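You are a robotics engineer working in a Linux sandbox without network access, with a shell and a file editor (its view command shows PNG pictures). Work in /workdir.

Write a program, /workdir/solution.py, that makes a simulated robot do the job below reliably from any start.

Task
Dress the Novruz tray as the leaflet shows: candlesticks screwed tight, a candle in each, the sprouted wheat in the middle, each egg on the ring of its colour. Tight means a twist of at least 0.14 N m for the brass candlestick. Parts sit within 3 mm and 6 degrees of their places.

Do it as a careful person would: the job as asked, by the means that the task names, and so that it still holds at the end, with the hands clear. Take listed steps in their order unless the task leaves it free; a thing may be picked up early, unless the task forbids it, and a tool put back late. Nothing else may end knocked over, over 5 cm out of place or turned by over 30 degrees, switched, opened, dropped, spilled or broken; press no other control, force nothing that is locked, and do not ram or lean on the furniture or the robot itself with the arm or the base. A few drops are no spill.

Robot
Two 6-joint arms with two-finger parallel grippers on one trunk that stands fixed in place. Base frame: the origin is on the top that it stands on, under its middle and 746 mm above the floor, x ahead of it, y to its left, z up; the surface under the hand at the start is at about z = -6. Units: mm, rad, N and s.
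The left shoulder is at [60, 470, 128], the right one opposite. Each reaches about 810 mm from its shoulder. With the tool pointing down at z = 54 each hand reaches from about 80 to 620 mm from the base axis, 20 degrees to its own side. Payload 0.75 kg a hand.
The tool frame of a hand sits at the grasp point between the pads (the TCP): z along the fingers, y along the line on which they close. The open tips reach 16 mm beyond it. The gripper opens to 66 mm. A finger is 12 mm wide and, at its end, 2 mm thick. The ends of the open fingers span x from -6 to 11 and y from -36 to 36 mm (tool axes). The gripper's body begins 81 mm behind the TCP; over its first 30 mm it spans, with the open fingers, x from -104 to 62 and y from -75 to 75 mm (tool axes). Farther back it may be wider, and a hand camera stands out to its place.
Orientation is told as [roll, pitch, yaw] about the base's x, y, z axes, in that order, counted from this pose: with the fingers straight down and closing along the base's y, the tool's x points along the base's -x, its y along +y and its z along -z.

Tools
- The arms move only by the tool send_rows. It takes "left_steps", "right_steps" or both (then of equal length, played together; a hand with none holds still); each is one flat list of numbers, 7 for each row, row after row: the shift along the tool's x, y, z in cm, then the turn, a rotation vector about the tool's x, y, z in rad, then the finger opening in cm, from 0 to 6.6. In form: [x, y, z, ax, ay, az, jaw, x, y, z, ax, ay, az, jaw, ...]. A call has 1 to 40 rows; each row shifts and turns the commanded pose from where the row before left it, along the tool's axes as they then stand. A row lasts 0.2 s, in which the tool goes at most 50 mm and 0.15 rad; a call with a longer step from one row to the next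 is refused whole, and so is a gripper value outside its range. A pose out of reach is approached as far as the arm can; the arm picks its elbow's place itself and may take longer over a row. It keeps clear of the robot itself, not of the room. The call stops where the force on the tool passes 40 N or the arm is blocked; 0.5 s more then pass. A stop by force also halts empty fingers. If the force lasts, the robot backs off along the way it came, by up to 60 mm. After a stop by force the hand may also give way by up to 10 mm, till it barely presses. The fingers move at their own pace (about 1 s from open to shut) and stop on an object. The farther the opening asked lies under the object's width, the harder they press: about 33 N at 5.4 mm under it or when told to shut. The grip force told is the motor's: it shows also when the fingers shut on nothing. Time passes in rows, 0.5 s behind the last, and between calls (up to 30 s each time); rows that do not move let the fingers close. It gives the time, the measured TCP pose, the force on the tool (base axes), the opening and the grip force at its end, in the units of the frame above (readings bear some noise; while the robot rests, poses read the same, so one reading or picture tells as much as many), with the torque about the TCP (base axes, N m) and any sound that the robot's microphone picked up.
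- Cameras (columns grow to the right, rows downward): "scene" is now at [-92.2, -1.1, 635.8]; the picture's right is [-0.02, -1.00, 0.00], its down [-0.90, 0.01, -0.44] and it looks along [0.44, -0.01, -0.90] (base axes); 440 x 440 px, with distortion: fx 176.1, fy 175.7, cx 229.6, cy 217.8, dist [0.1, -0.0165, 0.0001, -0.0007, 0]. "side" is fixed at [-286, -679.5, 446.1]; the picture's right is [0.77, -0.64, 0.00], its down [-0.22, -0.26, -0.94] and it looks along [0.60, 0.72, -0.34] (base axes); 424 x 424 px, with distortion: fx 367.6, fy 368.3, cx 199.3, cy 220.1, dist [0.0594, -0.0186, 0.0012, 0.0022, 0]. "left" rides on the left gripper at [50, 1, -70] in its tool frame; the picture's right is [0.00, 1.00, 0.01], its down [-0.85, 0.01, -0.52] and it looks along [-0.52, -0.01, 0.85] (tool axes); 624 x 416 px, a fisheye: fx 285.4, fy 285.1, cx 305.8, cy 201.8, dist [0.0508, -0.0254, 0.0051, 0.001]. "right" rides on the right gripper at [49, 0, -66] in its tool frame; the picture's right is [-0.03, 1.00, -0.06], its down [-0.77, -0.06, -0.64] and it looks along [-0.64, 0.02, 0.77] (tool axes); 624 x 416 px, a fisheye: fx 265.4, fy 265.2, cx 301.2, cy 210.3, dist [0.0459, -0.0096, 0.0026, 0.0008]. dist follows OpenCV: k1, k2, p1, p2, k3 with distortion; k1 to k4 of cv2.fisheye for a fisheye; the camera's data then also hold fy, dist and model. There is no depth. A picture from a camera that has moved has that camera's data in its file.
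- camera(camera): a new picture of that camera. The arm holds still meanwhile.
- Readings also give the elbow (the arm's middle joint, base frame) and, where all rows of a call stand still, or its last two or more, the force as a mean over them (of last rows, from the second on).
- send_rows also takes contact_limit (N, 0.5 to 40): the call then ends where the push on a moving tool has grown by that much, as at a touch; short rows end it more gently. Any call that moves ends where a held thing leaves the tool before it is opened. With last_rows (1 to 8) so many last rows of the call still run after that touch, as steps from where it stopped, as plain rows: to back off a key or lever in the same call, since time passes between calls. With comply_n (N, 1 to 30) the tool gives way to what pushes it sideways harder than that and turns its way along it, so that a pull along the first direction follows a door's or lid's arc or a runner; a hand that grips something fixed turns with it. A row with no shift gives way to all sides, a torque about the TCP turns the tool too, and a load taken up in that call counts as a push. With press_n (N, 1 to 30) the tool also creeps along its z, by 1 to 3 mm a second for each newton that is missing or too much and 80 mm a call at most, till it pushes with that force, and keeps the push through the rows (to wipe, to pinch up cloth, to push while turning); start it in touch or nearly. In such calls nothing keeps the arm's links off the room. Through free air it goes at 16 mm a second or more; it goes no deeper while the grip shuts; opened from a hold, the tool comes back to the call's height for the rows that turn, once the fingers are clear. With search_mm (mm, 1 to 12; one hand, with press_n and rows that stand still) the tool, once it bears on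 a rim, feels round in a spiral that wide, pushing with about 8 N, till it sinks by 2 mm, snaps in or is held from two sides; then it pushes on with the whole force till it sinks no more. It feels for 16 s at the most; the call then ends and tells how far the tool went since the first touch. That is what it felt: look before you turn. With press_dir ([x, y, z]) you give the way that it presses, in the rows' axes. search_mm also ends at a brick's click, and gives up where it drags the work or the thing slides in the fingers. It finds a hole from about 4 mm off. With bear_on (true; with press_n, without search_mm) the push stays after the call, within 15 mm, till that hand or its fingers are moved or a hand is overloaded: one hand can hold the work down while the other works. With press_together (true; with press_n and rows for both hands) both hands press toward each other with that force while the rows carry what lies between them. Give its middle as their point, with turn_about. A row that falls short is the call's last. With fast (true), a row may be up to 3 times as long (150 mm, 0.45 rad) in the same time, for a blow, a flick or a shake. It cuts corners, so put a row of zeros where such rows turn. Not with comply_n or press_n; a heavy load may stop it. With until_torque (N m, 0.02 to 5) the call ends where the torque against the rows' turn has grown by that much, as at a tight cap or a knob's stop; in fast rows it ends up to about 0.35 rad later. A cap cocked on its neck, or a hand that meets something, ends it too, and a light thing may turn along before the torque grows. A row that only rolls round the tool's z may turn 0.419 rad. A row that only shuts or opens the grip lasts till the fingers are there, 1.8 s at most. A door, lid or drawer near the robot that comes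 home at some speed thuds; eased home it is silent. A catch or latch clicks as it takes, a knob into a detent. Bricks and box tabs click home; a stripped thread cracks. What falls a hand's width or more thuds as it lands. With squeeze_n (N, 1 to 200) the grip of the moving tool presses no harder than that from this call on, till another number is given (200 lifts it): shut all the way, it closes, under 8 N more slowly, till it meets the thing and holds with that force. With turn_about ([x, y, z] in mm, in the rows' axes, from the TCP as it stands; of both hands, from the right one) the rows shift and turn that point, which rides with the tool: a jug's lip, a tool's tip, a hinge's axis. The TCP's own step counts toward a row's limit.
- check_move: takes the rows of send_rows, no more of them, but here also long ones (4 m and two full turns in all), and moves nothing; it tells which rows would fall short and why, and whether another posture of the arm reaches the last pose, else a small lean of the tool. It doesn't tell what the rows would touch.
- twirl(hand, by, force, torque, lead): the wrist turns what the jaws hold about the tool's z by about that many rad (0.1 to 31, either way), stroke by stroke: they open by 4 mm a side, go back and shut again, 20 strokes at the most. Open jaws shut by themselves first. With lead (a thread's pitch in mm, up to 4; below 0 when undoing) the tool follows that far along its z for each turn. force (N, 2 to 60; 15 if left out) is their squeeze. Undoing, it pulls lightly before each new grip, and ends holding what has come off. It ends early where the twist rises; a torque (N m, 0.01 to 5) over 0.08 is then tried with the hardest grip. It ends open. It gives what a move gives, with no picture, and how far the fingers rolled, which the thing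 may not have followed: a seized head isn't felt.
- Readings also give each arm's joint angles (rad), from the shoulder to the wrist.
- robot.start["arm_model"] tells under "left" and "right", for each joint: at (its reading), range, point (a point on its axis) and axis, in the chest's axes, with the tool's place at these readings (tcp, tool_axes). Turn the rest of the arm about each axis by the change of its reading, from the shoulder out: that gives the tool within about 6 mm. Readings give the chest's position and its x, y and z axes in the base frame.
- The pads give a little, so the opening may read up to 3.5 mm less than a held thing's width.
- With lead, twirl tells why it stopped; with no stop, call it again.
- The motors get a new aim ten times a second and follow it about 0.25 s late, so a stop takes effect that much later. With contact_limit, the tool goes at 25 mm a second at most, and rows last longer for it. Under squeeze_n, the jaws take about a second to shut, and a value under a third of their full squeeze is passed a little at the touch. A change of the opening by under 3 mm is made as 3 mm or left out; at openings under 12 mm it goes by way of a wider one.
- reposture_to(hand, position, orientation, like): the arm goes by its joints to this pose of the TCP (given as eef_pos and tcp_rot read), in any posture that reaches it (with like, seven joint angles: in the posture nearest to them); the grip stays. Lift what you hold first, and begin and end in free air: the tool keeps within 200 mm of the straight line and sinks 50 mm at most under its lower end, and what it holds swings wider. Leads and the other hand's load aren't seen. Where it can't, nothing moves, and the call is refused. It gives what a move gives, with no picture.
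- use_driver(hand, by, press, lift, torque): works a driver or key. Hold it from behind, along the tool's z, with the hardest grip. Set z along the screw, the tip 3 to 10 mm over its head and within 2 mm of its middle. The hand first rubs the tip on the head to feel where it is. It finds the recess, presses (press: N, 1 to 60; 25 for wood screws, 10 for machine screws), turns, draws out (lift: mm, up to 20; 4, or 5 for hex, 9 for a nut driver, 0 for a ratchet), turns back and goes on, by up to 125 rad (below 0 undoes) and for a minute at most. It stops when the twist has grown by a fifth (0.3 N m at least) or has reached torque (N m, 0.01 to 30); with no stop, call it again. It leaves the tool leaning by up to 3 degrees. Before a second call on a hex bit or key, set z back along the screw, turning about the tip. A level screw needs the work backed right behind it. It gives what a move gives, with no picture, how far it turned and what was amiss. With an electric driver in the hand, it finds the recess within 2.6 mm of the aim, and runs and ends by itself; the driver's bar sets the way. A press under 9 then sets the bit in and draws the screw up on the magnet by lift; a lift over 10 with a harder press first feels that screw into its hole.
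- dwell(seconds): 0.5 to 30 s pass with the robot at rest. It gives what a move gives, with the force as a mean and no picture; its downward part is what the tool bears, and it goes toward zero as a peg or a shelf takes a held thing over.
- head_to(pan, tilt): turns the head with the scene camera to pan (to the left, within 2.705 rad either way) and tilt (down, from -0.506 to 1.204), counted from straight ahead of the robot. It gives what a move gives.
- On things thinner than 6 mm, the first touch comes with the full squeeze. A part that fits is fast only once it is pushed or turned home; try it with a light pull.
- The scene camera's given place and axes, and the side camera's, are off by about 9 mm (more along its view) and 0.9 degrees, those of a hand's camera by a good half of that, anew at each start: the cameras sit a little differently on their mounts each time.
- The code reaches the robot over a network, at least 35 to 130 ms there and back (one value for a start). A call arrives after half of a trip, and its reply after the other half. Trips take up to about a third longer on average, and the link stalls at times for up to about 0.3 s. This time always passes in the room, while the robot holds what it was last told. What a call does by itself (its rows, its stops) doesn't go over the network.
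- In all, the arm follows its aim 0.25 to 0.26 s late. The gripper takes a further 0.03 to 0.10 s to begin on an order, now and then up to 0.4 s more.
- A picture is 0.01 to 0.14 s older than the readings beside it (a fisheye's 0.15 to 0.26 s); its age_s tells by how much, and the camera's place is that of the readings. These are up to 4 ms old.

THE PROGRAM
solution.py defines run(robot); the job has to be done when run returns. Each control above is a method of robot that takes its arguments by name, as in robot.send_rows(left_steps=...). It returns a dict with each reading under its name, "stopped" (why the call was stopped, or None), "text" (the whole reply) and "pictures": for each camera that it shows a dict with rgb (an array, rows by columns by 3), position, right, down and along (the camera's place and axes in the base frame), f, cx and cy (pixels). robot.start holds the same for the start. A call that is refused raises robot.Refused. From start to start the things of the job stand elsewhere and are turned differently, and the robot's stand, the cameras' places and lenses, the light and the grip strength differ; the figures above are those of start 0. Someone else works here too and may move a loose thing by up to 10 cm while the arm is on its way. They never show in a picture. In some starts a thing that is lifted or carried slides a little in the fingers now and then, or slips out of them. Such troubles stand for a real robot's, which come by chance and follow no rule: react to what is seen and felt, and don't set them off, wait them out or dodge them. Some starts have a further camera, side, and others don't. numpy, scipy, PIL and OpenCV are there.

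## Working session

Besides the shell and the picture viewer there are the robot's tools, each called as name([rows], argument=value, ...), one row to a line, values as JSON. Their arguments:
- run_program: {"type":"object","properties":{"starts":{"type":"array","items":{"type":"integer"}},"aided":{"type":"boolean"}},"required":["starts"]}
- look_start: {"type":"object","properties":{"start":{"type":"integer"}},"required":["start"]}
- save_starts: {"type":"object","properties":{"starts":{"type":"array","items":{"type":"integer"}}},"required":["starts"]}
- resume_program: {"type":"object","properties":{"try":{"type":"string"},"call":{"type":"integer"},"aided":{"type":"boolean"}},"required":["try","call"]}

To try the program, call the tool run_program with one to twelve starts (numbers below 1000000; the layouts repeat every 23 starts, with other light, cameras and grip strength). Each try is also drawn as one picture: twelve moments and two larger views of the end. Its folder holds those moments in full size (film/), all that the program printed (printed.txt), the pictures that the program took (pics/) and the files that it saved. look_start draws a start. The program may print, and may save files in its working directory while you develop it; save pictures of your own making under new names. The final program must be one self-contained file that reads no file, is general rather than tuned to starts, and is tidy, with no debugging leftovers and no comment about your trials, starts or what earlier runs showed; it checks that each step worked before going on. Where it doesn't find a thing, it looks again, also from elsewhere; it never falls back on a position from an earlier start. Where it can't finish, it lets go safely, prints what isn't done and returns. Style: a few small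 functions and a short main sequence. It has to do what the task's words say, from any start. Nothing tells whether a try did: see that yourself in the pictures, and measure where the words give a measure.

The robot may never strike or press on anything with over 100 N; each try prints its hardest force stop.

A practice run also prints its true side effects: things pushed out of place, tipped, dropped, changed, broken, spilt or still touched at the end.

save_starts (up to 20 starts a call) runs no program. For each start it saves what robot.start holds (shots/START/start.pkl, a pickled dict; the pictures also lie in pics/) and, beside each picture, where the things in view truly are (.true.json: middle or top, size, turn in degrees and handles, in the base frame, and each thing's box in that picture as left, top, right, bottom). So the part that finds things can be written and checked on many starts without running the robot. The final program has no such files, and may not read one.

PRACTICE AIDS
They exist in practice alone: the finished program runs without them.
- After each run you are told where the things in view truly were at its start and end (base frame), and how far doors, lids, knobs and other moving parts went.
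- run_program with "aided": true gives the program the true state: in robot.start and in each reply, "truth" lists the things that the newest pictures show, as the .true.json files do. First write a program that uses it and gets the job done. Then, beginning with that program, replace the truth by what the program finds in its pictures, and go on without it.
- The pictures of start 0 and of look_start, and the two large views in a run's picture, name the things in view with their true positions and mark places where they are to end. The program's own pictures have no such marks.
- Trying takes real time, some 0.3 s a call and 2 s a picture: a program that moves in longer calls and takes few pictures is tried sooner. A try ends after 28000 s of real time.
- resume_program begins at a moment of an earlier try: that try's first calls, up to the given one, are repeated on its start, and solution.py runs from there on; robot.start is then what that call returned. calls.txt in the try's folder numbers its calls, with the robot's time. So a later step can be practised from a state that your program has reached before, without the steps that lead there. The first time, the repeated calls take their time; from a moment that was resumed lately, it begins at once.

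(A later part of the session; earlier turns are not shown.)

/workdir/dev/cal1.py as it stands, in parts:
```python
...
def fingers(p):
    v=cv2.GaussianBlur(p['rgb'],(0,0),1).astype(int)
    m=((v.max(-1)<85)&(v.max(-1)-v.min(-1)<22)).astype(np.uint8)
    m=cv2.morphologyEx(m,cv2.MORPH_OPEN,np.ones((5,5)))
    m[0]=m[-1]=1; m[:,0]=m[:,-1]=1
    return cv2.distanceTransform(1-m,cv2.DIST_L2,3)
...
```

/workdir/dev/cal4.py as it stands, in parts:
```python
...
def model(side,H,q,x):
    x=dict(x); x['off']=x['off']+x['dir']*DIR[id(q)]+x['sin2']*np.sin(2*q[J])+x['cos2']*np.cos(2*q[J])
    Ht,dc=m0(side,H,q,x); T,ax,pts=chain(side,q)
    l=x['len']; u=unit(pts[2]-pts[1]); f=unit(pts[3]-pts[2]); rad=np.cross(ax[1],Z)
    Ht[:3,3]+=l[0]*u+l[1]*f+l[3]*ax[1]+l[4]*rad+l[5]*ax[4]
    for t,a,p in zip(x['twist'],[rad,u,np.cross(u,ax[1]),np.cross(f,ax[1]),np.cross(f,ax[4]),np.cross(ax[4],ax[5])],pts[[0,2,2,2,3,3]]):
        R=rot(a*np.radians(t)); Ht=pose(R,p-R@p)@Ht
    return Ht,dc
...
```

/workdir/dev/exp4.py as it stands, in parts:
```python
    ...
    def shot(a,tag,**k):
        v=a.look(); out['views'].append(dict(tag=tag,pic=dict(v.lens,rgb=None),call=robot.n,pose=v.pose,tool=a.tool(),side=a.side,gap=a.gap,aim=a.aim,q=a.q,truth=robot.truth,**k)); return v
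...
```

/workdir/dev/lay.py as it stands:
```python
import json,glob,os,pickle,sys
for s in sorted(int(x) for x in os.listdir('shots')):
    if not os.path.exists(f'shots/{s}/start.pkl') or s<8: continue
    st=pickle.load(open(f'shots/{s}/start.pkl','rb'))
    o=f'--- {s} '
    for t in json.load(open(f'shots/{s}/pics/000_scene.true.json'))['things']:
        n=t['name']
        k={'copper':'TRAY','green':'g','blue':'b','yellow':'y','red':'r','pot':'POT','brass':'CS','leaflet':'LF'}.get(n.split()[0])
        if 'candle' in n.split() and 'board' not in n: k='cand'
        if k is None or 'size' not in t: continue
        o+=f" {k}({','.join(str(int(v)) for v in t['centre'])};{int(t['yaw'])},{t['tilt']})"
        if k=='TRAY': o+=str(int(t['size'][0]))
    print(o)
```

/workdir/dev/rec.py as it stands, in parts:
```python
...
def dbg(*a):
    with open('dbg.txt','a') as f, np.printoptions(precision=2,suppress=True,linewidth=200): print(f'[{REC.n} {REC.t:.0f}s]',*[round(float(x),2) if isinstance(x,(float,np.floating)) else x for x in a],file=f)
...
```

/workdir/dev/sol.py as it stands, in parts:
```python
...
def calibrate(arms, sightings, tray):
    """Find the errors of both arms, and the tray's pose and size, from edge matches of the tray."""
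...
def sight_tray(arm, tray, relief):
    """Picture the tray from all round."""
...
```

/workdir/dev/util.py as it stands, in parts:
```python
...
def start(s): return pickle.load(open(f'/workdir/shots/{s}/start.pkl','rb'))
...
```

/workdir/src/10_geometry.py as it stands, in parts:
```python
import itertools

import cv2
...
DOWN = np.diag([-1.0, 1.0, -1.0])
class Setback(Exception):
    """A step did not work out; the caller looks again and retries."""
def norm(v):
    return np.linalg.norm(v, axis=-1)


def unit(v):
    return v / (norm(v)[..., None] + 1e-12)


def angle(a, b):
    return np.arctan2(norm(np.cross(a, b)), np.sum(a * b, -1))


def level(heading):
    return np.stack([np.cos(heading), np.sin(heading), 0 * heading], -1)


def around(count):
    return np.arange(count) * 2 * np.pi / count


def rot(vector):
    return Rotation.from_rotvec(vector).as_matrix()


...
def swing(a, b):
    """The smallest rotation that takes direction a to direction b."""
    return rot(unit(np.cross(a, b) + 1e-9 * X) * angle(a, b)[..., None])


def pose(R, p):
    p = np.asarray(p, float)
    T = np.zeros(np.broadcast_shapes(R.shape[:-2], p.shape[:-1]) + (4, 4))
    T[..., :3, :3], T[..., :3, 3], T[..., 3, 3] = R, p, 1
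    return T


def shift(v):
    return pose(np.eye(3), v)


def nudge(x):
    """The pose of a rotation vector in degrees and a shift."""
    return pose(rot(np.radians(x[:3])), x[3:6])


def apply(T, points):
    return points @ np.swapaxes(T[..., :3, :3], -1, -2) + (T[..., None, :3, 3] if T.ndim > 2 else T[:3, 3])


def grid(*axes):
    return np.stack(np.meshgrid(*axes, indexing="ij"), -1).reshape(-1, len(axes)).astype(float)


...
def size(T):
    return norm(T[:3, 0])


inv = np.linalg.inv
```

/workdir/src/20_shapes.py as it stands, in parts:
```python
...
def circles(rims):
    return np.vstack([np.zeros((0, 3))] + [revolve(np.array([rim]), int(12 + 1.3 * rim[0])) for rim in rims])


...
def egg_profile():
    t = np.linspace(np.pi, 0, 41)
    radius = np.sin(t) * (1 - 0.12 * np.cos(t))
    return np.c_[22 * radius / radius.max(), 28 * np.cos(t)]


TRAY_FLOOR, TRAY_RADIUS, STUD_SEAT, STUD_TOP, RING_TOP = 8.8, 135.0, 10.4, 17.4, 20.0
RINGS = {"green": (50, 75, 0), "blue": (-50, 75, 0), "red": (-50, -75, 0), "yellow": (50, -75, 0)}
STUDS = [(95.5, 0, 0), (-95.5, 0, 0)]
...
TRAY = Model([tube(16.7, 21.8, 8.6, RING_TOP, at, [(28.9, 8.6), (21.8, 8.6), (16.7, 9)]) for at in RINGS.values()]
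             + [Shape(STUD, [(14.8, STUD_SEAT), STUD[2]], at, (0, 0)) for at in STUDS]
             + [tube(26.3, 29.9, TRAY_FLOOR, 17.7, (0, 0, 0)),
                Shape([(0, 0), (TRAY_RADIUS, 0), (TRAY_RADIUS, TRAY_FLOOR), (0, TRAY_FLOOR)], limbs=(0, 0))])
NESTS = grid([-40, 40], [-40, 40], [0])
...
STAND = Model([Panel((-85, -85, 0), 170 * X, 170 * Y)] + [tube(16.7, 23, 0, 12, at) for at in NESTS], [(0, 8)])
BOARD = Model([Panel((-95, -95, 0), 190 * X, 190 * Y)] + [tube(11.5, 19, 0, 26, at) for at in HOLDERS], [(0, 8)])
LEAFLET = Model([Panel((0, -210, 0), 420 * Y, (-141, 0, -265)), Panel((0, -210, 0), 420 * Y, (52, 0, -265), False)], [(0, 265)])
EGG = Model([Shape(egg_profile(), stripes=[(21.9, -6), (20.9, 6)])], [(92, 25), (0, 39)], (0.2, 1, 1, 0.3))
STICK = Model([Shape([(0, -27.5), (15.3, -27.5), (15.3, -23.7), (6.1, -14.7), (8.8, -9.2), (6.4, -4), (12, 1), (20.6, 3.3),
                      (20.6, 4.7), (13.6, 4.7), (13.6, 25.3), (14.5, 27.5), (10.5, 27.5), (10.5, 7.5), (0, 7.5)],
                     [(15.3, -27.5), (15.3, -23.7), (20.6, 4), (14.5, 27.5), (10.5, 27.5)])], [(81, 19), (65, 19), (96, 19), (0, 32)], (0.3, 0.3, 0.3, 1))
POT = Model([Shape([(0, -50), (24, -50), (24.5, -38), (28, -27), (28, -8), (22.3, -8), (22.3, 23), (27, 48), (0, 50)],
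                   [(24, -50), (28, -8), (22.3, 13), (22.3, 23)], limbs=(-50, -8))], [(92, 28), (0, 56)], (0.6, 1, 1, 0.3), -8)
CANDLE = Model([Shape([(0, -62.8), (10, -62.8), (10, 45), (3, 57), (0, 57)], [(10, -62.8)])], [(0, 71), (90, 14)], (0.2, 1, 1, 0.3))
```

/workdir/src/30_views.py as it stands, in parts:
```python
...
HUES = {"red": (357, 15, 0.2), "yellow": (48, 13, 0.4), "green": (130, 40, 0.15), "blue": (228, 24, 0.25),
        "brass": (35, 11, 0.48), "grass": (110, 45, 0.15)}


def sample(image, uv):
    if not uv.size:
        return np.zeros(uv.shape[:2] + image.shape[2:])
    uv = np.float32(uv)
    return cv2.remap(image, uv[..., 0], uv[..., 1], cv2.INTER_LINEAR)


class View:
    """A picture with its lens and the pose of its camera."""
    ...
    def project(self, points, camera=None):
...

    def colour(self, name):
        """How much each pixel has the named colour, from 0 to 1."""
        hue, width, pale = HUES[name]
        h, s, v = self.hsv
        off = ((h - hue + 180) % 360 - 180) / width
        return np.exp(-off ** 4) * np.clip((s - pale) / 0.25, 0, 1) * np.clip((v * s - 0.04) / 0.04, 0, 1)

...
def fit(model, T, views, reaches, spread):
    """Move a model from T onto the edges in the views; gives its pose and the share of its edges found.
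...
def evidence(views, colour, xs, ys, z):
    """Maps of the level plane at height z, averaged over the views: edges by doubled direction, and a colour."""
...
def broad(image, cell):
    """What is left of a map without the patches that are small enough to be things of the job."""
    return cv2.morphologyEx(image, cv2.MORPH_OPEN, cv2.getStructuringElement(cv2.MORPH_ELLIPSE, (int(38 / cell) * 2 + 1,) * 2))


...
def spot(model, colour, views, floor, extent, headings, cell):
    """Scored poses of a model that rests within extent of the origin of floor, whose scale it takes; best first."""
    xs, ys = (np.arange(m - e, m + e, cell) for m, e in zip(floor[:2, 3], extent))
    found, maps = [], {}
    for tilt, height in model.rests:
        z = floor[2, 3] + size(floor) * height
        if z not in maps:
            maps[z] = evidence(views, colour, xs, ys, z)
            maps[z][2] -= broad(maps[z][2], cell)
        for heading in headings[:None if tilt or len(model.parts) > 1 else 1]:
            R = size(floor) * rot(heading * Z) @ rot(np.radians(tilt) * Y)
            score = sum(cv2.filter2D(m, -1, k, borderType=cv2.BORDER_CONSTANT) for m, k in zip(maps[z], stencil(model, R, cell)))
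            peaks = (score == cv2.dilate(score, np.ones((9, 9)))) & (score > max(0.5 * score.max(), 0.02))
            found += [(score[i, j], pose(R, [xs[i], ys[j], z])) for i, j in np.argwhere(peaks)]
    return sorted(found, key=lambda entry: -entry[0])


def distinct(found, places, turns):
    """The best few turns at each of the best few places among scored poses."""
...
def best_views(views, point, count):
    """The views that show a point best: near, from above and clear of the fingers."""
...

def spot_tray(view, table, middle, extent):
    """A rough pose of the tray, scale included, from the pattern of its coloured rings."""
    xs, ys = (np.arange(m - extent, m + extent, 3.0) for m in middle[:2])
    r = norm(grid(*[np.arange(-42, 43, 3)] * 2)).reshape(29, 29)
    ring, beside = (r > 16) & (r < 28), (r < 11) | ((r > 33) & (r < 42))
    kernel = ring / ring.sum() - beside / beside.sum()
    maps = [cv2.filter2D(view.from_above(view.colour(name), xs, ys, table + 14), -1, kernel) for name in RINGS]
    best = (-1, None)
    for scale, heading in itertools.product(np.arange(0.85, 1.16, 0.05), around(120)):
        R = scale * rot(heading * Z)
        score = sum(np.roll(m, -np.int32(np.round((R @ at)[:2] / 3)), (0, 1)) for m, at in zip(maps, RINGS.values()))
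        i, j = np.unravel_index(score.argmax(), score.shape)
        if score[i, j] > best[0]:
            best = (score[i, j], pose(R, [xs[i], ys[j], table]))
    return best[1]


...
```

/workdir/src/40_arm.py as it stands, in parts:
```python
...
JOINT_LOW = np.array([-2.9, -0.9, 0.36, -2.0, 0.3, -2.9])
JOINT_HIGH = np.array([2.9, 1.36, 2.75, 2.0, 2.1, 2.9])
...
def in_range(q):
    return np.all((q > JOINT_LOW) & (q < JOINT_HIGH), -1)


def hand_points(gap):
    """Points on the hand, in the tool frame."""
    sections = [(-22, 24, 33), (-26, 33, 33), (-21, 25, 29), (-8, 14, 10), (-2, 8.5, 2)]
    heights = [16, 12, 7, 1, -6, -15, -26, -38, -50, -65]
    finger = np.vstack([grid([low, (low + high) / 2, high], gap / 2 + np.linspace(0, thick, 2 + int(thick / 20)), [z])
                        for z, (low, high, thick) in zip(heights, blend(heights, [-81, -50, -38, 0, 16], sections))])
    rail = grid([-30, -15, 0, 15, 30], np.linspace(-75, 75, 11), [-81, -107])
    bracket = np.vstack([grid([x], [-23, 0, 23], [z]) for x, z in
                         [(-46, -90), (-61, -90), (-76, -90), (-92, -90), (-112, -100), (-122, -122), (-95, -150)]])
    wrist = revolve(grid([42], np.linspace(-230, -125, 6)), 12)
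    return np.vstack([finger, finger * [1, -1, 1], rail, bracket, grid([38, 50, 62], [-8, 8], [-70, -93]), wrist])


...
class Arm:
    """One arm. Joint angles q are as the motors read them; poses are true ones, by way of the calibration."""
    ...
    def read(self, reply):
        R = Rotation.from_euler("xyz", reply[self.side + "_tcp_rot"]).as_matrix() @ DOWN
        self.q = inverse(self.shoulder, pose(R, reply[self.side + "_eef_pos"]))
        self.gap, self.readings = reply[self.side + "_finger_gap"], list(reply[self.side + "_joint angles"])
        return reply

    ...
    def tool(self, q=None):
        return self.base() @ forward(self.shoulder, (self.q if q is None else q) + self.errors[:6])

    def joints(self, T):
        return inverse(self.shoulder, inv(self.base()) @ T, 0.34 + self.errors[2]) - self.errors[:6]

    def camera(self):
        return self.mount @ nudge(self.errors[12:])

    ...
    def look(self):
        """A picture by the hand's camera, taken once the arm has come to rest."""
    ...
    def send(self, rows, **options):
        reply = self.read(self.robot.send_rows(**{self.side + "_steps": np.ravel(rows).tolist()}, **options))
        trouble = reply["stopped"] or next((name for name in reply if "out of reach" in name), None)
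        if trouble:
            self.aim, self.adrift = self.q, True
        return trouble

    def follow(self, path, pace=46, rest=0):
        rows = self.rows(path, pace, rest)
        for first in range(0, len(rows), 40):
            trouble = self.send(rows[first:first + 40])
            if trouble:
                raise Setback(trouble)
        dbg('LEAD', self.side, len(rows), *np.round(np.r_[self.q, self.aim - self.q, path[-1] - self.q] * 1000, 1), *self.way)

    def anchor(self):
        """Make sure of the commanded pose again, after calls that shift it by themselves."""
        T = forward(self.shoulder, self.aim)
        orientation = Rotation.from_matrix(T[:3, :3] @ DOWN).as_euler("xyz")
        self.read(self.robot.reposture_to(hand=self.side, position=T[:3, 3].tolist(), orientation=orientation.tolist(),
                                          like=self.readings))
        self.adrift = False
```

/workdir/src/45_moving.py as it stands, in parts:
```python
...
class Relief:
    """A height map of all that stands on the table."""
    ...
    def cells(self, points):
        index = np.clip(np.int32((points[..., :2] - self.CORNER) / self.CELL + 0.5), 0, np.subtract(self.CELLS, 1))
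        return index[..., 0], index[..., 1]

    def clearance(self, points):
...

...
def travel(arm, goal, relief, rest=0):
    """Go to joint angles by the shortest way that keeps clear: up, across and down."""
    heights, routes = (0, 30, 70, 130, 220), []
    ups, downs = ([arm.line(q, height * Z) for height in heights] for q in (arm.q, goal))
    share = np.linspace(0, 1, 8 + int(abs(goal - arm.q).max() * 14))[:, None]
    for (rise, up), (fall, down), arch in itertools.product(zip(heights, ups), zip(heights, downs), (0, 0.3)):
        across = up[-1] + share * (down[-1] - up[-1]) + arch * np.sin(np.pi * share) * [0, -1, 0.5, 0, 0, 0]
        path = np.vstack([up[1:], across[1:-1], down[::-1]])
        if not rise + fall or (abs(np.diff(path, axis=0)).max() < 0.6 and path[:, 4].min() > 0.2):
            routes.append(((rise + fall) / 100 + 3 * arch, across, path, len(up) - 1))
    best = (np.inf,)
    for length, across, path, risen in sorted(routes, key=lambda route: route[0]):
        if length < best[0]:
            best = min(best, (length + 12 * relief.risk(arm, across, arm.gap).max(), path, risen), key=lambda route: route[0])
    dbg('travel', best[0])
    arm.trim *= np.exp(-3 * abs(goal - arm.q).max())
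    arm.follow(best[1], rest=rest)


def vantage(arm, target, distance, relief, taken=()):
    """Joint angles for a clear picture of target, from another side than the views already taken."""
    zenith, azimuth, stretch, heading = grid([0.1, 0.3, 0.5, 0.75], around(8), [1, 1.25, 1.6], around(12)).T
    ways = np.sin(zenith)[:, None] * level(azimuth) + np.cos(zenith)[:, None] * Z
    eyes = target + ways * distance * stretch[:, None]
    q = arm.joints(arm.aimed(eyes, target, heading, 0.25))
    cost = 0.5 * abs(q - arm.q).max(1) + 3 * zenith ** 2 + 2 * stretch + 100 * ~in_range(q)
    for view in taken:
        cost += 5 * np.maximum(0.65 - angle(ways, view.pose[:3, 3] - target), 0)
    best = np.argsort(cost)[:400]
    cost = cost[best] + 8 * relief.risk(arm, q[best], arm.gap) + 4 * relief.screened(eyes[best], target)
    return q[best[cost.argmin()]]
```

View /workdir/v/a.png

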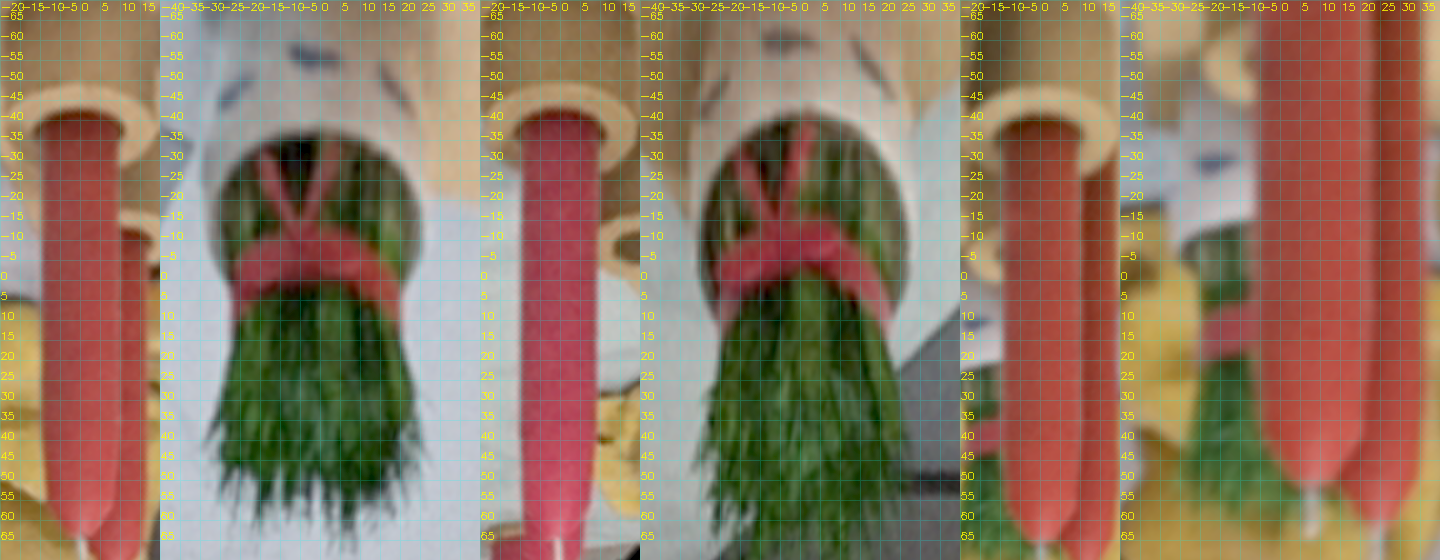

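```bash
cd /workdir; python3 - <<'E'
p='/workdir/src/20_shapes.py'; s=open(p).read()
s=s.replace("0.12 * np.cos(t)","0.1 * np.cos(t)").replace("[(21.9, -6), (20.9, 6)]","[(21.9, -7.3), (21.4, 4.9)]").replace("[(92, 25), (0, 39)]","[(92, 25), (45, 39), (0, 39)]")
s=s.replace("[(0, -62.8), (10, -62.8), (10, 45), (3, 57), (0, 57)], [(10, -62.8)])], ","[(0, -62.8), (9.4, -62.8), (9.4, 25), (8.9, 45), (7.9, 53.4), (2.2, 62.5), (0, 62.8)], [(9.4, -62.8)])],\n               ")
open(p,'w').write(s)
p='/workdir/src/10_geometry.py'; s=open(p).read()
s=s.replace('''inv = np.linalg.inv''','''def rigid(T):
    return pose(T[:3, :3] / size(T), T[:3, 3])


def tilt(T):
    return np.degrees(angle(T[:3, 2], Z))


inv = np.linalg.inv''')
open(p,'w').write(s)
p='/workdir/src/30_views.py'; s=open(p).read()
s=s.replace("for tilt, height in","for lean, height in").replace("None if tilt or","None if lean or").replace("np.radians(tilt)","np.radians(lean)")
s=s.replace('''def spot_tray(''','''def tinted(model, colour, T, views):
    """How much of a model at T has its colour in the views."""
    points = apply(T, 0.7 * model.cloud[model.cloud[:, 2] > model.plain][::7])
    shown = [sample(view.clear, view.project(points)[None]) > 2 for view in views]
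    tints = [sample(view.colour(colour), view.project(points)[None]) for view in views]
    return np.sum(np.multiply(shown, tints)) / (np.sum(shown) + 1)


def polish(model, T, views, spread=LOOSE, reaches=(6, 4, 3, 2, 2)):
    """Fit a model closely, also from leaning starts, lest it stays on the wrong rim or stripe."""
    best = fit(model, T, views, reaches, spread)
    for _ in range(3 * (spread[0] > 1)):
        leaning = [fit(model, best[0] @ nudge([*way, 0, 0, 0]), views, reaches, spread) for way in 14 * level(around(4))]
        before, best = best, max([best] + leaning, key=SECOND)
        if best[1] < before[1] + 0.03:
            break
    return best


def spot_tray(''').replace('''"grass": (110, 45, 0.15)}
''','''"grass": (110, 45, 0.15)}
# How far a fit may turn (degrees) and shift a model.
LOOSE, UPRIGHT, FLAT = (10, 10, 0.001, 5, 5, 5), (0.02, 0.02, 0.001, 5, 5, 3), (0.001, 0.001, 3, 10, 10, 0.02)
SECOND = operator.itemgetter(1)
''').replace('''        h, s, v = self.hsv
        off''','''        h, s, v = self.hsv
        off''').replace("    def colour(self, name):","    @functools.lru_cache(40)\n    def colour(self, name):")
open(p,'w').write(s)
p='/workdir/src/10_geometry.py'; s=open(p).read()
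s=s.replace("import itertools\n","import functools\nimport itertools\nimport operator\n")
open(p,'w').write(s)
p='/workdir/src/40_arm.py'; s=open(p).read()
s=s.replace("def hand_points(gap):","@functools.lru_cache(40)\ndef hand_points(gap):")
s+='''
    def settle(self, T, point, tolerance, tries=5):
        """Bring the tool straight to T, correcting till a point that rides with it lies within tolerance."""
        goal = self.joints(T)
        if abs(goal - self.q).max() > 0.8 or norm(self.tool(goal)[:3, 3] - T[:3, 3]) > 1:
            raise Setback("the pose is out of reach")
        for _ in range(tries):
            self.follow([goal], pace=12)
            self.trim = np.clip(self.trim + 0.7 * (goal - self.q), -0.02, 0.02)
            miss = apply(self.tool(), point) - apply(T, point)
            dbg('settle', miss, (self.q - goal) * 1000)
            if norm(miss * [1, 1, 0.6]) < tolerance:
                break
        return miss

    def grip(self, jaw, squeeze=200):
        self.jaw = jaw
        self.send([[0, 0, 0, 0, 0, 0, jaw / 10]] * 3, squeeze_n=squeeze)
        dbg('grip', jaw, self.gap)
'''
open(p,'w').write(s)
p='/workdir/src/45_moving.py'; s=open(p).read()
s=s.replace("def vantage(arm, target, distance, relief, taken=()):","def vantage(arm, target, distance, relief, taken=(), axis=None):").replace('''    for view in taken:''','''    if axis is not None:
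        cost += 8 * np.maximum(abs(ways @ axis) - 0.7, 0) / 0.3
    for view in taken:''').replace("from another side than the views already taken.","unlike the views already taken and not along an axis.")
s=s.replace(", across, path, len(up) - 1))",", across, path))").replace("across, path, risen in","across, path in").replace(", path, risen), key",", path), key")
s=s.replace('''    arm.follow(best[1], rest=rest)
''','''    arm.follow(best[1], rest=rest)
    if arm.adrift and relief.risk(arm, arm.q[None], arm.gap)[0] == 0 and arm.tool()[2, 3] > 110:
        arm.anchor()
''')
open(p,'w').write(s)
E
cat > src/60_table.py <<'E'


# ---------------------------------------------------------------- the table and what lies on it


class Thing:
    """A thing on the table; its pose carries its scale, and is None while it is not known."""

    def __init__(self, name, model, colour=None):
        self.name, self.model, self.colour, self.pose = name, model, colour, None


def pillar(x, y, radius, height):
    points = grid(*[np.arange(-radius, radius + 1, 3)] * 2, [height])
    return points[norm(points[:, :2]) <= radius] + [x, y, 0]


ROBOT = np.vstack([pillar(0, 0, 30, 700), pillar(0, 0, 58, 25), pillar(60, 470, 75, 400), pillar(60, -470, 75, 400),
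                   grid(np.arange(-150, 178, 3), np.r_[-578:-362:3, 364:580:3], [14])])


class Table:
    """The arms and all that is known of the table."""

    def __init__(self, robot):
        self.robot, self.arms = robot, [Arm(robot, side) for side in ("left", "right")]
        self.tray, self.leaflet = Thing("tray", TRAY), Thing("leaflet", LEAFLET)
        self.stand, self.board = Thing("egg stand", STAND), Thing("candle board", BOARD)
        self.sticks = [Thing("candlestick", STICK, "brass") for _ in STUDS]
        self.candles = [Thing("candle", CANDLE, "red") for _ in STUDS]
        self.eggs = [Thing(colour + " egg", EGG, colour) for colour in RINGS]
        self.wheat = Thing("sprouted wheat", POT, "grass")
        self.things = [*self.eggs, self.wheat, *self.candles, *self.sticks]
        self.clutter, self.views = grid(np.arange(100, 520, 3), np.arange(-500, 500, 3), [100]), []

    def relief(self, without=None):
        known = [thing for thing in (self.tray, self.leaflet, self.stand, self.board, *self.things)
                 if thing.pose is not None and thing is not without]
        clouds = [apply(thing.pose, thing.model.cloud) for thing in known]
        return Relief(np.vstack([ROBOT, self.clutter, *clouds]), self.tray.pose[2, 3])

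    def floor(self, x, y):
        """A place on the table top, as a pose with the things' scale."""
        return pose(size(self.tray.pose) * np.eye(3), [x, y, self.tray.pose[2, 3]])

    def park(self, arm):
        home = arm.joints(pose(DOWN, [300, arm.sign * 480, 240]))
        if abs(home - arm.q).max() > 0.15:
            travel(arm, home, self.relief())

    def use(self, arm):
        """Make room for one arm."""
        self.park(self.arms[arm is self.arms[0]])
        return arm

    def picture(self, target, distance, relief, taken=(), axis=None, arm=None):
        arm = self.use(arm or self.arms[int(target[1] < 0)])
        travel(arm, vantage(arm, target, distance, relief, taken, axis), relief, rest=1)
        return arm.look()


def find_fixture(fixture, views, floor, extent, headings, spread=FLAT):
    groups = distinct(spot(fixture.model, None, views, floor, extent, headings, 4.0), 6, 4)
    fits = [fit(fixture.model, T, best_views(views, T[:3, 3] * [1, 1, 0], 4), (8, 6, 4, 3, 2, 2), spread)
            for group in groups for _, T in group]
    fixture.pose, support = max(fits, key=SECOND, default=(fixture.pose, 0))
    dbg(fixture.name, support, fixture.pose[:3, 3])


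def find_cloth(table):
    """Points on the heaps of clothes, which rise from their borders."""
    xs, ys, z = np.arange(60, 700, 3.0), np.arange(-740, 740, 3.0), table.tray.pose[2, 3]
    heaps = False
    for colour in ("blue", "yellow"):
        patches = np.uint8(evidence(table.views, colour, xs, ys, z + 15)[2] > 0.45)
        heaps |= ndimage.binary_dilation(broad(patches, 3), iterations=2, mask=patches)
    height = np.minimum(4 * ndimage.distance_transform_edt(heaps), 85).ravel()
    return (grid(xs, ys, [z]) + height[:, None] * Z)[height > 0]


def candidates(table, thing, views, floor, extent, places):
    """Poses that a thing may have, each with a rating up to 1; best first."""
    others = [other for other in table.things if other is not thing and other.pose is not None]
    taken = cKDTree(np.vstack([apply(other.pose, 0.5 * other.model.cloud[::9]) for other in others] + [ROBOT[:1]]))
    found = spot(thing.model, thing.colour, views, floor, extent, around(24), 2.0)
    rated = []
    for group in distinct([entry for entry in found if taken.query(entry[1][:3, 3])[0] > 14], places, 5):
        near = best_views(views, group[0][1][:3, 3], 4)
        T, _ = max((fit(thing.model, T, near, (6, 4, 3), freedom(thing, T)) for _, T in group), key=SECOND)
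        T, support = fit(thing.model, T, near, (4, 3, 2), freedom(thing, T))
        rated.append((T, support * min(1, 2 * tinted(thing.model, thing.colour, T, near))))
    return sorted(rated, key=SECOND, reverse=True)


def freedom(thing, T):
    """Things with a flat foot stand straight, if they stand."""
    return UPRIGHT if thing.model is not EGG and tilt(T) < 0.5 else LOOSE


def survey(table):
    """Picture the whole table, and note the fixtures, the clothes and every thing that shows clearly."""
    relief, table.views = table.relief(), []
    for arm in table.arms:
        for x, y in [(130, 420), (290, 420), (450, 400), (450, 220), (330, 40), (290, 220), (130, 160)]:
            table.views.append(table.picture(np.array([x, arm.sign * y, 0]), 340, relief))
    whole = table.floor(310, 0), (320, 600)
    find_fixture(table.stand, table.views, *whole, around(72)[:18])
    find_fixture(table.board, table.views, *whole, around(72))
    table.clutter = find_cloth(table)
    for thing in table.things:
        if thing.pose is None:
            found = candidates(table, thing, table.views, *whole, 8)
            thing.pose = next((T for T, rating in found if rating > 0.4), None)
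            dbg('survey', thing.name, [(T[:3, 3].round().tolist(), round(float(r), 2)) for T, r in found[:3]], truly(table, thing))


def inspect(table, thing, T, arm=None):
    """Look closely for a thing where it should have the pose T; tells whether it is there or near."""
    relief, views = table.relief(thing), []
    for _ in range(3):
        for _ in range(2):
            views.append(table.picture(T[:3, 3], 150 + thing.model.parts[0].top, relief, views[-1:], unit(T[:3, 2]), arm))
        found = candidates(table, thing, views[-2:], table.floor(*T[:2, 3]), (150, 150), 3)
        if not found or found[0][1] < 0.25:
            break
        expected, (T, support) = T, polish(thing.model, found[0][0], views[-2:], freedom(thing, found[0][0]))
        dbg('inspect', thing.name, T[:3, 3], tilt(T), support, [round(float(r), 2) for _, r in found], truly(table, thing, T))
        shot(thing, T, views[-2:])
        sideways = min(abs(unit(view.pose[:3, 3] - T[:3, 3]) @ unit(T[:3, 2])) for view in views[-2:]) < 0.85
        if support > 0.5 and sideways and norm(T[:3, 3] - expected[:3, 3]) < 45:
            thing.pose = T
            return views[-2:]
    thing.pose = None
    return []


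def locate(table, thing, arm=None):
    """Find a thing's exact pose: where it was last seen, or else anywhere on the table."""
    views = thing.pose is not None and inspect(table, thing, thing.pose, arm)
    if views:
        return views
    for fresh in (False, True):
        if fresh:
            survey(table)
        for T, rating in candidates(table, thing, table.views, table.floor(310, 0), (320, 600), 8)[:3]:
            views = rating > 0.25 and inspect(table, thing, T)
            if views:
                return views
    raise Setback("it is nowhere to be seen")


def get_bearings(table):
    """Find the tray and the leaflet, calibrate both arms on the tray and survey the table."""
    view = View(table.robot.start["pictures"]["scene"])
    table.tray.pose = spot_tray(view, -5, [290, 20], 280)
    behind = shift([table.tray.pose[0, 3] + 350, 40, -5]), (220, 480), np.radians(np.arange(-15, 16, 3))
    find_fixture(table.leaflet, [view], *behind, (1, 1, 5, 25, 25, 12))
    table.leaflet.pose = shift(-25 * X) @ table.leaflet.pose
    table.park(table.arms[0])
    sightings = sum((sight_tray(table.use(arm), table.tray.pose, table.relief()) for arm in table.arms[::-1]), [])
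    table.tray.pose, misses = calibrate(table.arms, sightings, table.tray.pose)
    dbg('calibrated', table.tray.pose[:3, 3], size(table.tray.pose) * 270, misses)
    table.park(table.arms[0])
    view = View(table.robot.camera(camera="scene")["pictures"]["scene"])
    seen = spot_tray(view, table.tray.pose[2, 3], table.tray.pose[:3, 3], 200)
    view.pose[:3, :3] = swing(*(T[:3, 3] - view.pose[:3, 3] for T in (seen, table.tray.pose))) @ view.pose[:3, :3]
    find_fixture(table.leaflet, [view], *behind, (1, 1, 5, 25, 25, 12))
    survey(table)
    leaflet = pose(swing(table.leaflet.pose[:3, 2], Z) @ table.leaflet.pose[:3, :3], [*table.leaflet.pose[:2, 3], table.tray.pose[2, 3] + 265])
    table.leaflet.pose, support = fit(LEAFLET, leaflet, table.views, (10, 8, 6, 4, 3), FLAT)
    dbg('leaflet', support, truly(table, table.leaflet, table.leaflet.pose @ shift([-45, 0, -132.5])))
E
python3 - <<'E'
p='/workdir/src/60_table.py'; s=open(p).read()
s=s.replace("self.clutter, self.views = grid(np.arange(100, 520, 3), np.arange(-500, 500, 3), [100]), []","self.clutter, self.views = grid(np.arange(100, 520, 3), np.arange(-500, 500, 3), [135]), []")
s=s.replace("    behind = shift(","    table.clutter = table.clutter[abs(table.clutter[:, 1] - table.tray.pose[1, 3]) > 170]\n    behind = shift(")
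open(p,'w').write(s)
E
cat > src/70_plan.py <<'E'


# ---------------------------------------------------------------- planning grasps and regrasps

# Heights on the axis at which a thing is held, its width there, the place on the pads and the squeeze.
Hold = collections.namedtuple("Hold", "heights width pad squeeze")
HOLDS = {EGG: Hold([-2.5], 44, (2.5, 0, 8), 12), STICK: Hold([19], 28, (0, 0, 7), 30),
         POT: Hold([-17], 56, (2.5, 0, 8), 15), CANDLE: Hold([5, 30], 19, (2.5, 0, 9), 20)}
LEANS, TURNS = np.radians(np.arange(-180, 180, 9)), around(36)


def opening(thing):
    return min(HOLDS[thing.model].width * size(thing.pose) + 12, 66)


def grasps(thing):
    """Tool poses in the thing's frame that hold it across its axis; a lean of zero comes from its top."""
    hold = HOLDS[thing.model]
    height, lean = grid(hold.heights, LEANS).T
    return pose(rot(np.outer(lean, Y)) @ DOWN, np.outer(height * size(thing.pose), Z)) @ shift(np.negative(hold.pad))


def retreat(tool):
    """The way up along which a thing slides out from between the fingers."""
    return unit(Z - tool[..., :3, 1] * tool[..., 2:3, 1])


def options(arm, T, holds, gap, relief, failed=()):
    """The tool poses, and their costs, for each hold turned about the axis of a thing at T."""
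    tools = rigid(T) @ pose(rot(np.outer(TURNS, Z)), np.zeros(3)) @ holds[:, None]
    costs = np.full(tools.shape[:2], np.inf)
    able = (tools[..., 2, 2] < -0.45) & (abs(tools[..., 2, 1]) < 0.55)
    for back in (0, 30):
        if able.any():
            able[able] = in_range(arm.joints(shift(back * retreat(tools[able])) @ tools[able]))
    if able.any():
        chosen = tools[able]
        q = arm.joints(chosen)
        risk = np.maximum(relief.risk(arm, q, gap, 6), relief.risk(arm, arm.joints(shift(30 * retreat(chosen)) @ chosen), gap, 6))
        cramp = np.exp(-np.minimum(q - JOINT_LOW, JOINT_HIGH - q).min(1) / 0.1)
        costs[able] = (3 * risk ** 3 + 10 * np.maximum(risk - 1, 0) + cramp + 0.4 * (1 + chosen[:, 2, 2]) + 2 * chosen[:, 2, 1] ** 2
                       + 0.03 * abs(q[:, 5]) + sum(np.exp(-np.sum((chosen - tool)[:, :3, :3] ** 2, (1, 2)) * 4) for tool in failed))
    return tools, costs


def rests(table, thing, goal, relief):
    """Poses in which a thing can be set down for a new grip, with their costs."""
    scale, middle = size(thing.pose), (thing.pose[:3, 3] + goal[:3, 3]) / 2
    spots = grid(np.arange(100, 430, 40), np.arange(-440, 441, 40), [0])
    tops = relief.top[relief.cells(spots[:, None] + circles([(5, 0), (20, 0), (32, 0), (44, 0)]))]
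    spots = (spots + tops[:, :1] * Z)[(np.ptp(tops, axis=1) < 1) & (tops[:, 0] < table.tray.pose[2, 3] + 10)]
    spots = spots[np.argsort(norm(spots - middle))][:40]
    lying = {EGG: (100, 21.4), STICK: (81, 19.6), POT: (95, 27), CANDLE: (90, 9.6)}[thing.model]
    poses = [(pose(scale * rot(heading * Z) @ rot(np.radians(lying[0]) * Y), spot + scale * lying[1] * Z), 1.0)
             for spot in spots[::5] for heading in around(8)]
    if thing.model is EGG:
        seats = apply(table.stand.pose, NESTS + (12 + EGG_SEAT) * Z)
        seats = [seat for seat in seats if relief.clearance(seat + circles([(15, -8)])).min() > 6]
    else:
        centre = apply(table.tray.pose, TRAY_FLOOR * Z)
        free = thing.model is not POT and relief.clearance(centre + 25 * Z) > 10
        seats = np.vstack([spots] + [centre] * int(free)) - scale * thing.model.parts[0].foot * Z
    return poses + [(pose(scale * np.eye(3), seat), 0.0) for seat in seats]


def plan(table, thing, goal, failed):
    """The first transfer of the cheapest series that brings a thing to its goal: arm, tool pose and where to."""
    relief, holds, gap = table.relief(thing), grasps(thing), opening(thing)

    def cheapest(T):
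        return np.concatenate([options(arm, T, holds, gap, relief)[1].min(1) for arm in table.arms])

    tools, costs = map(np.concatenate, zip(*[options(arm, thing.pose, holds, gap, relief, failed) for arm in table.arms]))
    stops, arrive = [goal], cheapest(goal)[None]
    if thing.model is STICK:
        arrive[0, np.tile(holds[:, 2, 2] > -0.999, 2)] = np.inf
    if (costs.min(1) + arrive).min() > 1.6:
        poses, fees = zip(*rests(table, thing, goal, relief))
        there = np.array([cheapest(T) for T in poses])
        fees = 1.2 + np.array(fees) + [(norm(T[:3, 3] - thing.pose[:3, 3]) + norm(T[:3, 3] - goal[:3, 3])) / 2000 for T in poses]
        for _ in range(3):
            arrive = np.vstack([arrive[0], there + (fees + (there + arrive.min(0)).min(1))[:, None]])
        stops += poses
    totals = costs.min(1) + arrive
    stop, hold = np.unravel_index(totals.argmin(), totals.shape)
    if totals.min() > 60:
        raise Setback("there is no way to take hold of it")
    dbg('plan', thing.name, table.arms[hold // len(holds)].side, 'lean', np.degrees(LEANS[hold % len(LEANS)]), 'pick', costs[hold].min(), 'total', totals.min(), 'to', stop and stops[stop][:3, 3], tilt(stops[stop]))
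    return table.arms[hold // len(holds)], tools[hold, costs[hold].argmin()], stops[stop]
E
sed -i 's/^import functools/import collections\nimport functools/' src/10_geometry.py
python3 - <<'E'
import numpy as np
t=np.linspace(np.pi,np.pi/2,400); r=np.sin(t)*(1-.1*np.cos(t)); r=22*r/r.max(); print([(x,np.interp(x,r[:350],28*np.cos(t[:350]))) for x in (16.2,16.7,17)])
E
sed -i 's/^TRAY_FLOOR, TRAY_RADIUS, STUD_SEAT, STUD_TOP, RING_TOP = .*/TRAY_FLOOR, TRAY_RADIUS, STUD_SEAT, STUD_TOP, RING_TOP, EGG_SEAT = 8.8, 135.0, 10.4, 17.4, 20.0, 19.2/' src/20_shapes.py
```

```text
[(16.2, np.float64(-20.265043904904218)), (16.7, np.float64(-19.6368651252236)), (17, np.float64(-19.236953712452834))]
```

save_starts(starts=[23,46,1000,1023])

```text
shots/23: start.pkl, pics/000_scene.true.json, pics/000_right.true.json, pics/000_left.true.json, pics/000_side.true.json
shots/46: start.pkl, pics/000_scene.true.json, pics/000_right.true.json, pics/000_left.true.json, pics/000_side.true.json
shots/1000: start.pkl, pics/000_scene.true.json, pics/000_right.true.json, pics/000_left.true.json, pics/000_side.true.json
shots/1023: start.pkl, pics/000_scene.true.json, pics/000_right.true.json, pics/000_left.true.json, pics/000_side.true.json
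```

```bash
cd /workdir; sed -i 's/or s<8/or s not in map(int,sys.argv[1:])/' dev/lay.py; python3 dev/lay.py 0 23 46 11 1000 1023
```

```text
--- 0  TRAY(317,-15,4;-93,0)283 g(375,382,16;86,84) b(486,238,16;-142,84) y(271,152,16;-87,85) r(228,331,24;-118,84) cand(366,-251,68;-176,0) cand(400,-307,68;104,0) POT(359,-399,54;2,0) CS(308,-233,23;-143,81) CS(278,-351,23;-14,81) LF(588,3,126;-91,0)
--- 11  TRAY(300,12,3;-103,0)278 g(214,360,14;135,101) b(244,160,15;-55,101) y(486,283,14;-168,101) r(323,204,23;-2,84) cand(380,-215,66;93,0) cand(368,-252,66;55,0) POT(390,-341,52;-60,0) CS(424,-183,15;1,96) CS(318,-358,22;-38,80) LF(592,78,125;-93,0)
--- 23  TRAY(317,-15,4;-93,0)283 g(375,382,16;86,84) b(486,238,16;-142,84) y(271,152,16;-87,85) r(228,331,24;-118,84) cand(366,-251,68;-176,0) cand(400,-307,68;104,0) POT(359,-399,54;2,0) CS(308,-233,23;-143,81) CS(278,-351,23;-14,81) LF(588,3,126;-91,0)
--- 46  TRAY(317,-15,4;-93,0)283 g(375,382,16;86,84) b(486,238,16;-142,84) y(271,152,16;-87,85) r(228,331,24;-118,84) cand(366,-251,68;-176,0) cand(400,-307,68;104,0) POT(359,-399,54;2,0) CS(308,-233,23;-143,81) CS(278,-351,23;-14,81) LF(588,3,126;-91,0)
--- 1000  TRAY(300,12,3;-103,0)278 g(214,360,14;135,101) b(244,160,15;-55,101) y(486,283,14;-168,101) r(323,204,23;-2,84) cand(380,-215,66;93,0) cand(368,-252,66;55,0) POT(390,-341,52;-60,0) CS(424,-183,15;1,96) CS(318,-358,22;-38,80) LF(592,78,125;-93,0)
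--- 1023  TRAY(300,12,3;-103,0)278 g(214,360,14;135,101) b(244,160,15;-55,101) y(486,283,14;-168,101) r(323,204,23;-2,84) cand(380,-215,66;93,0) cand(368,-252,66;55,0) POT(390,-341,52;-60,0) CS(424,-183,15;1,96) CS(318,-358,22;-38,80) LF(592,78,125;-93,0)
```

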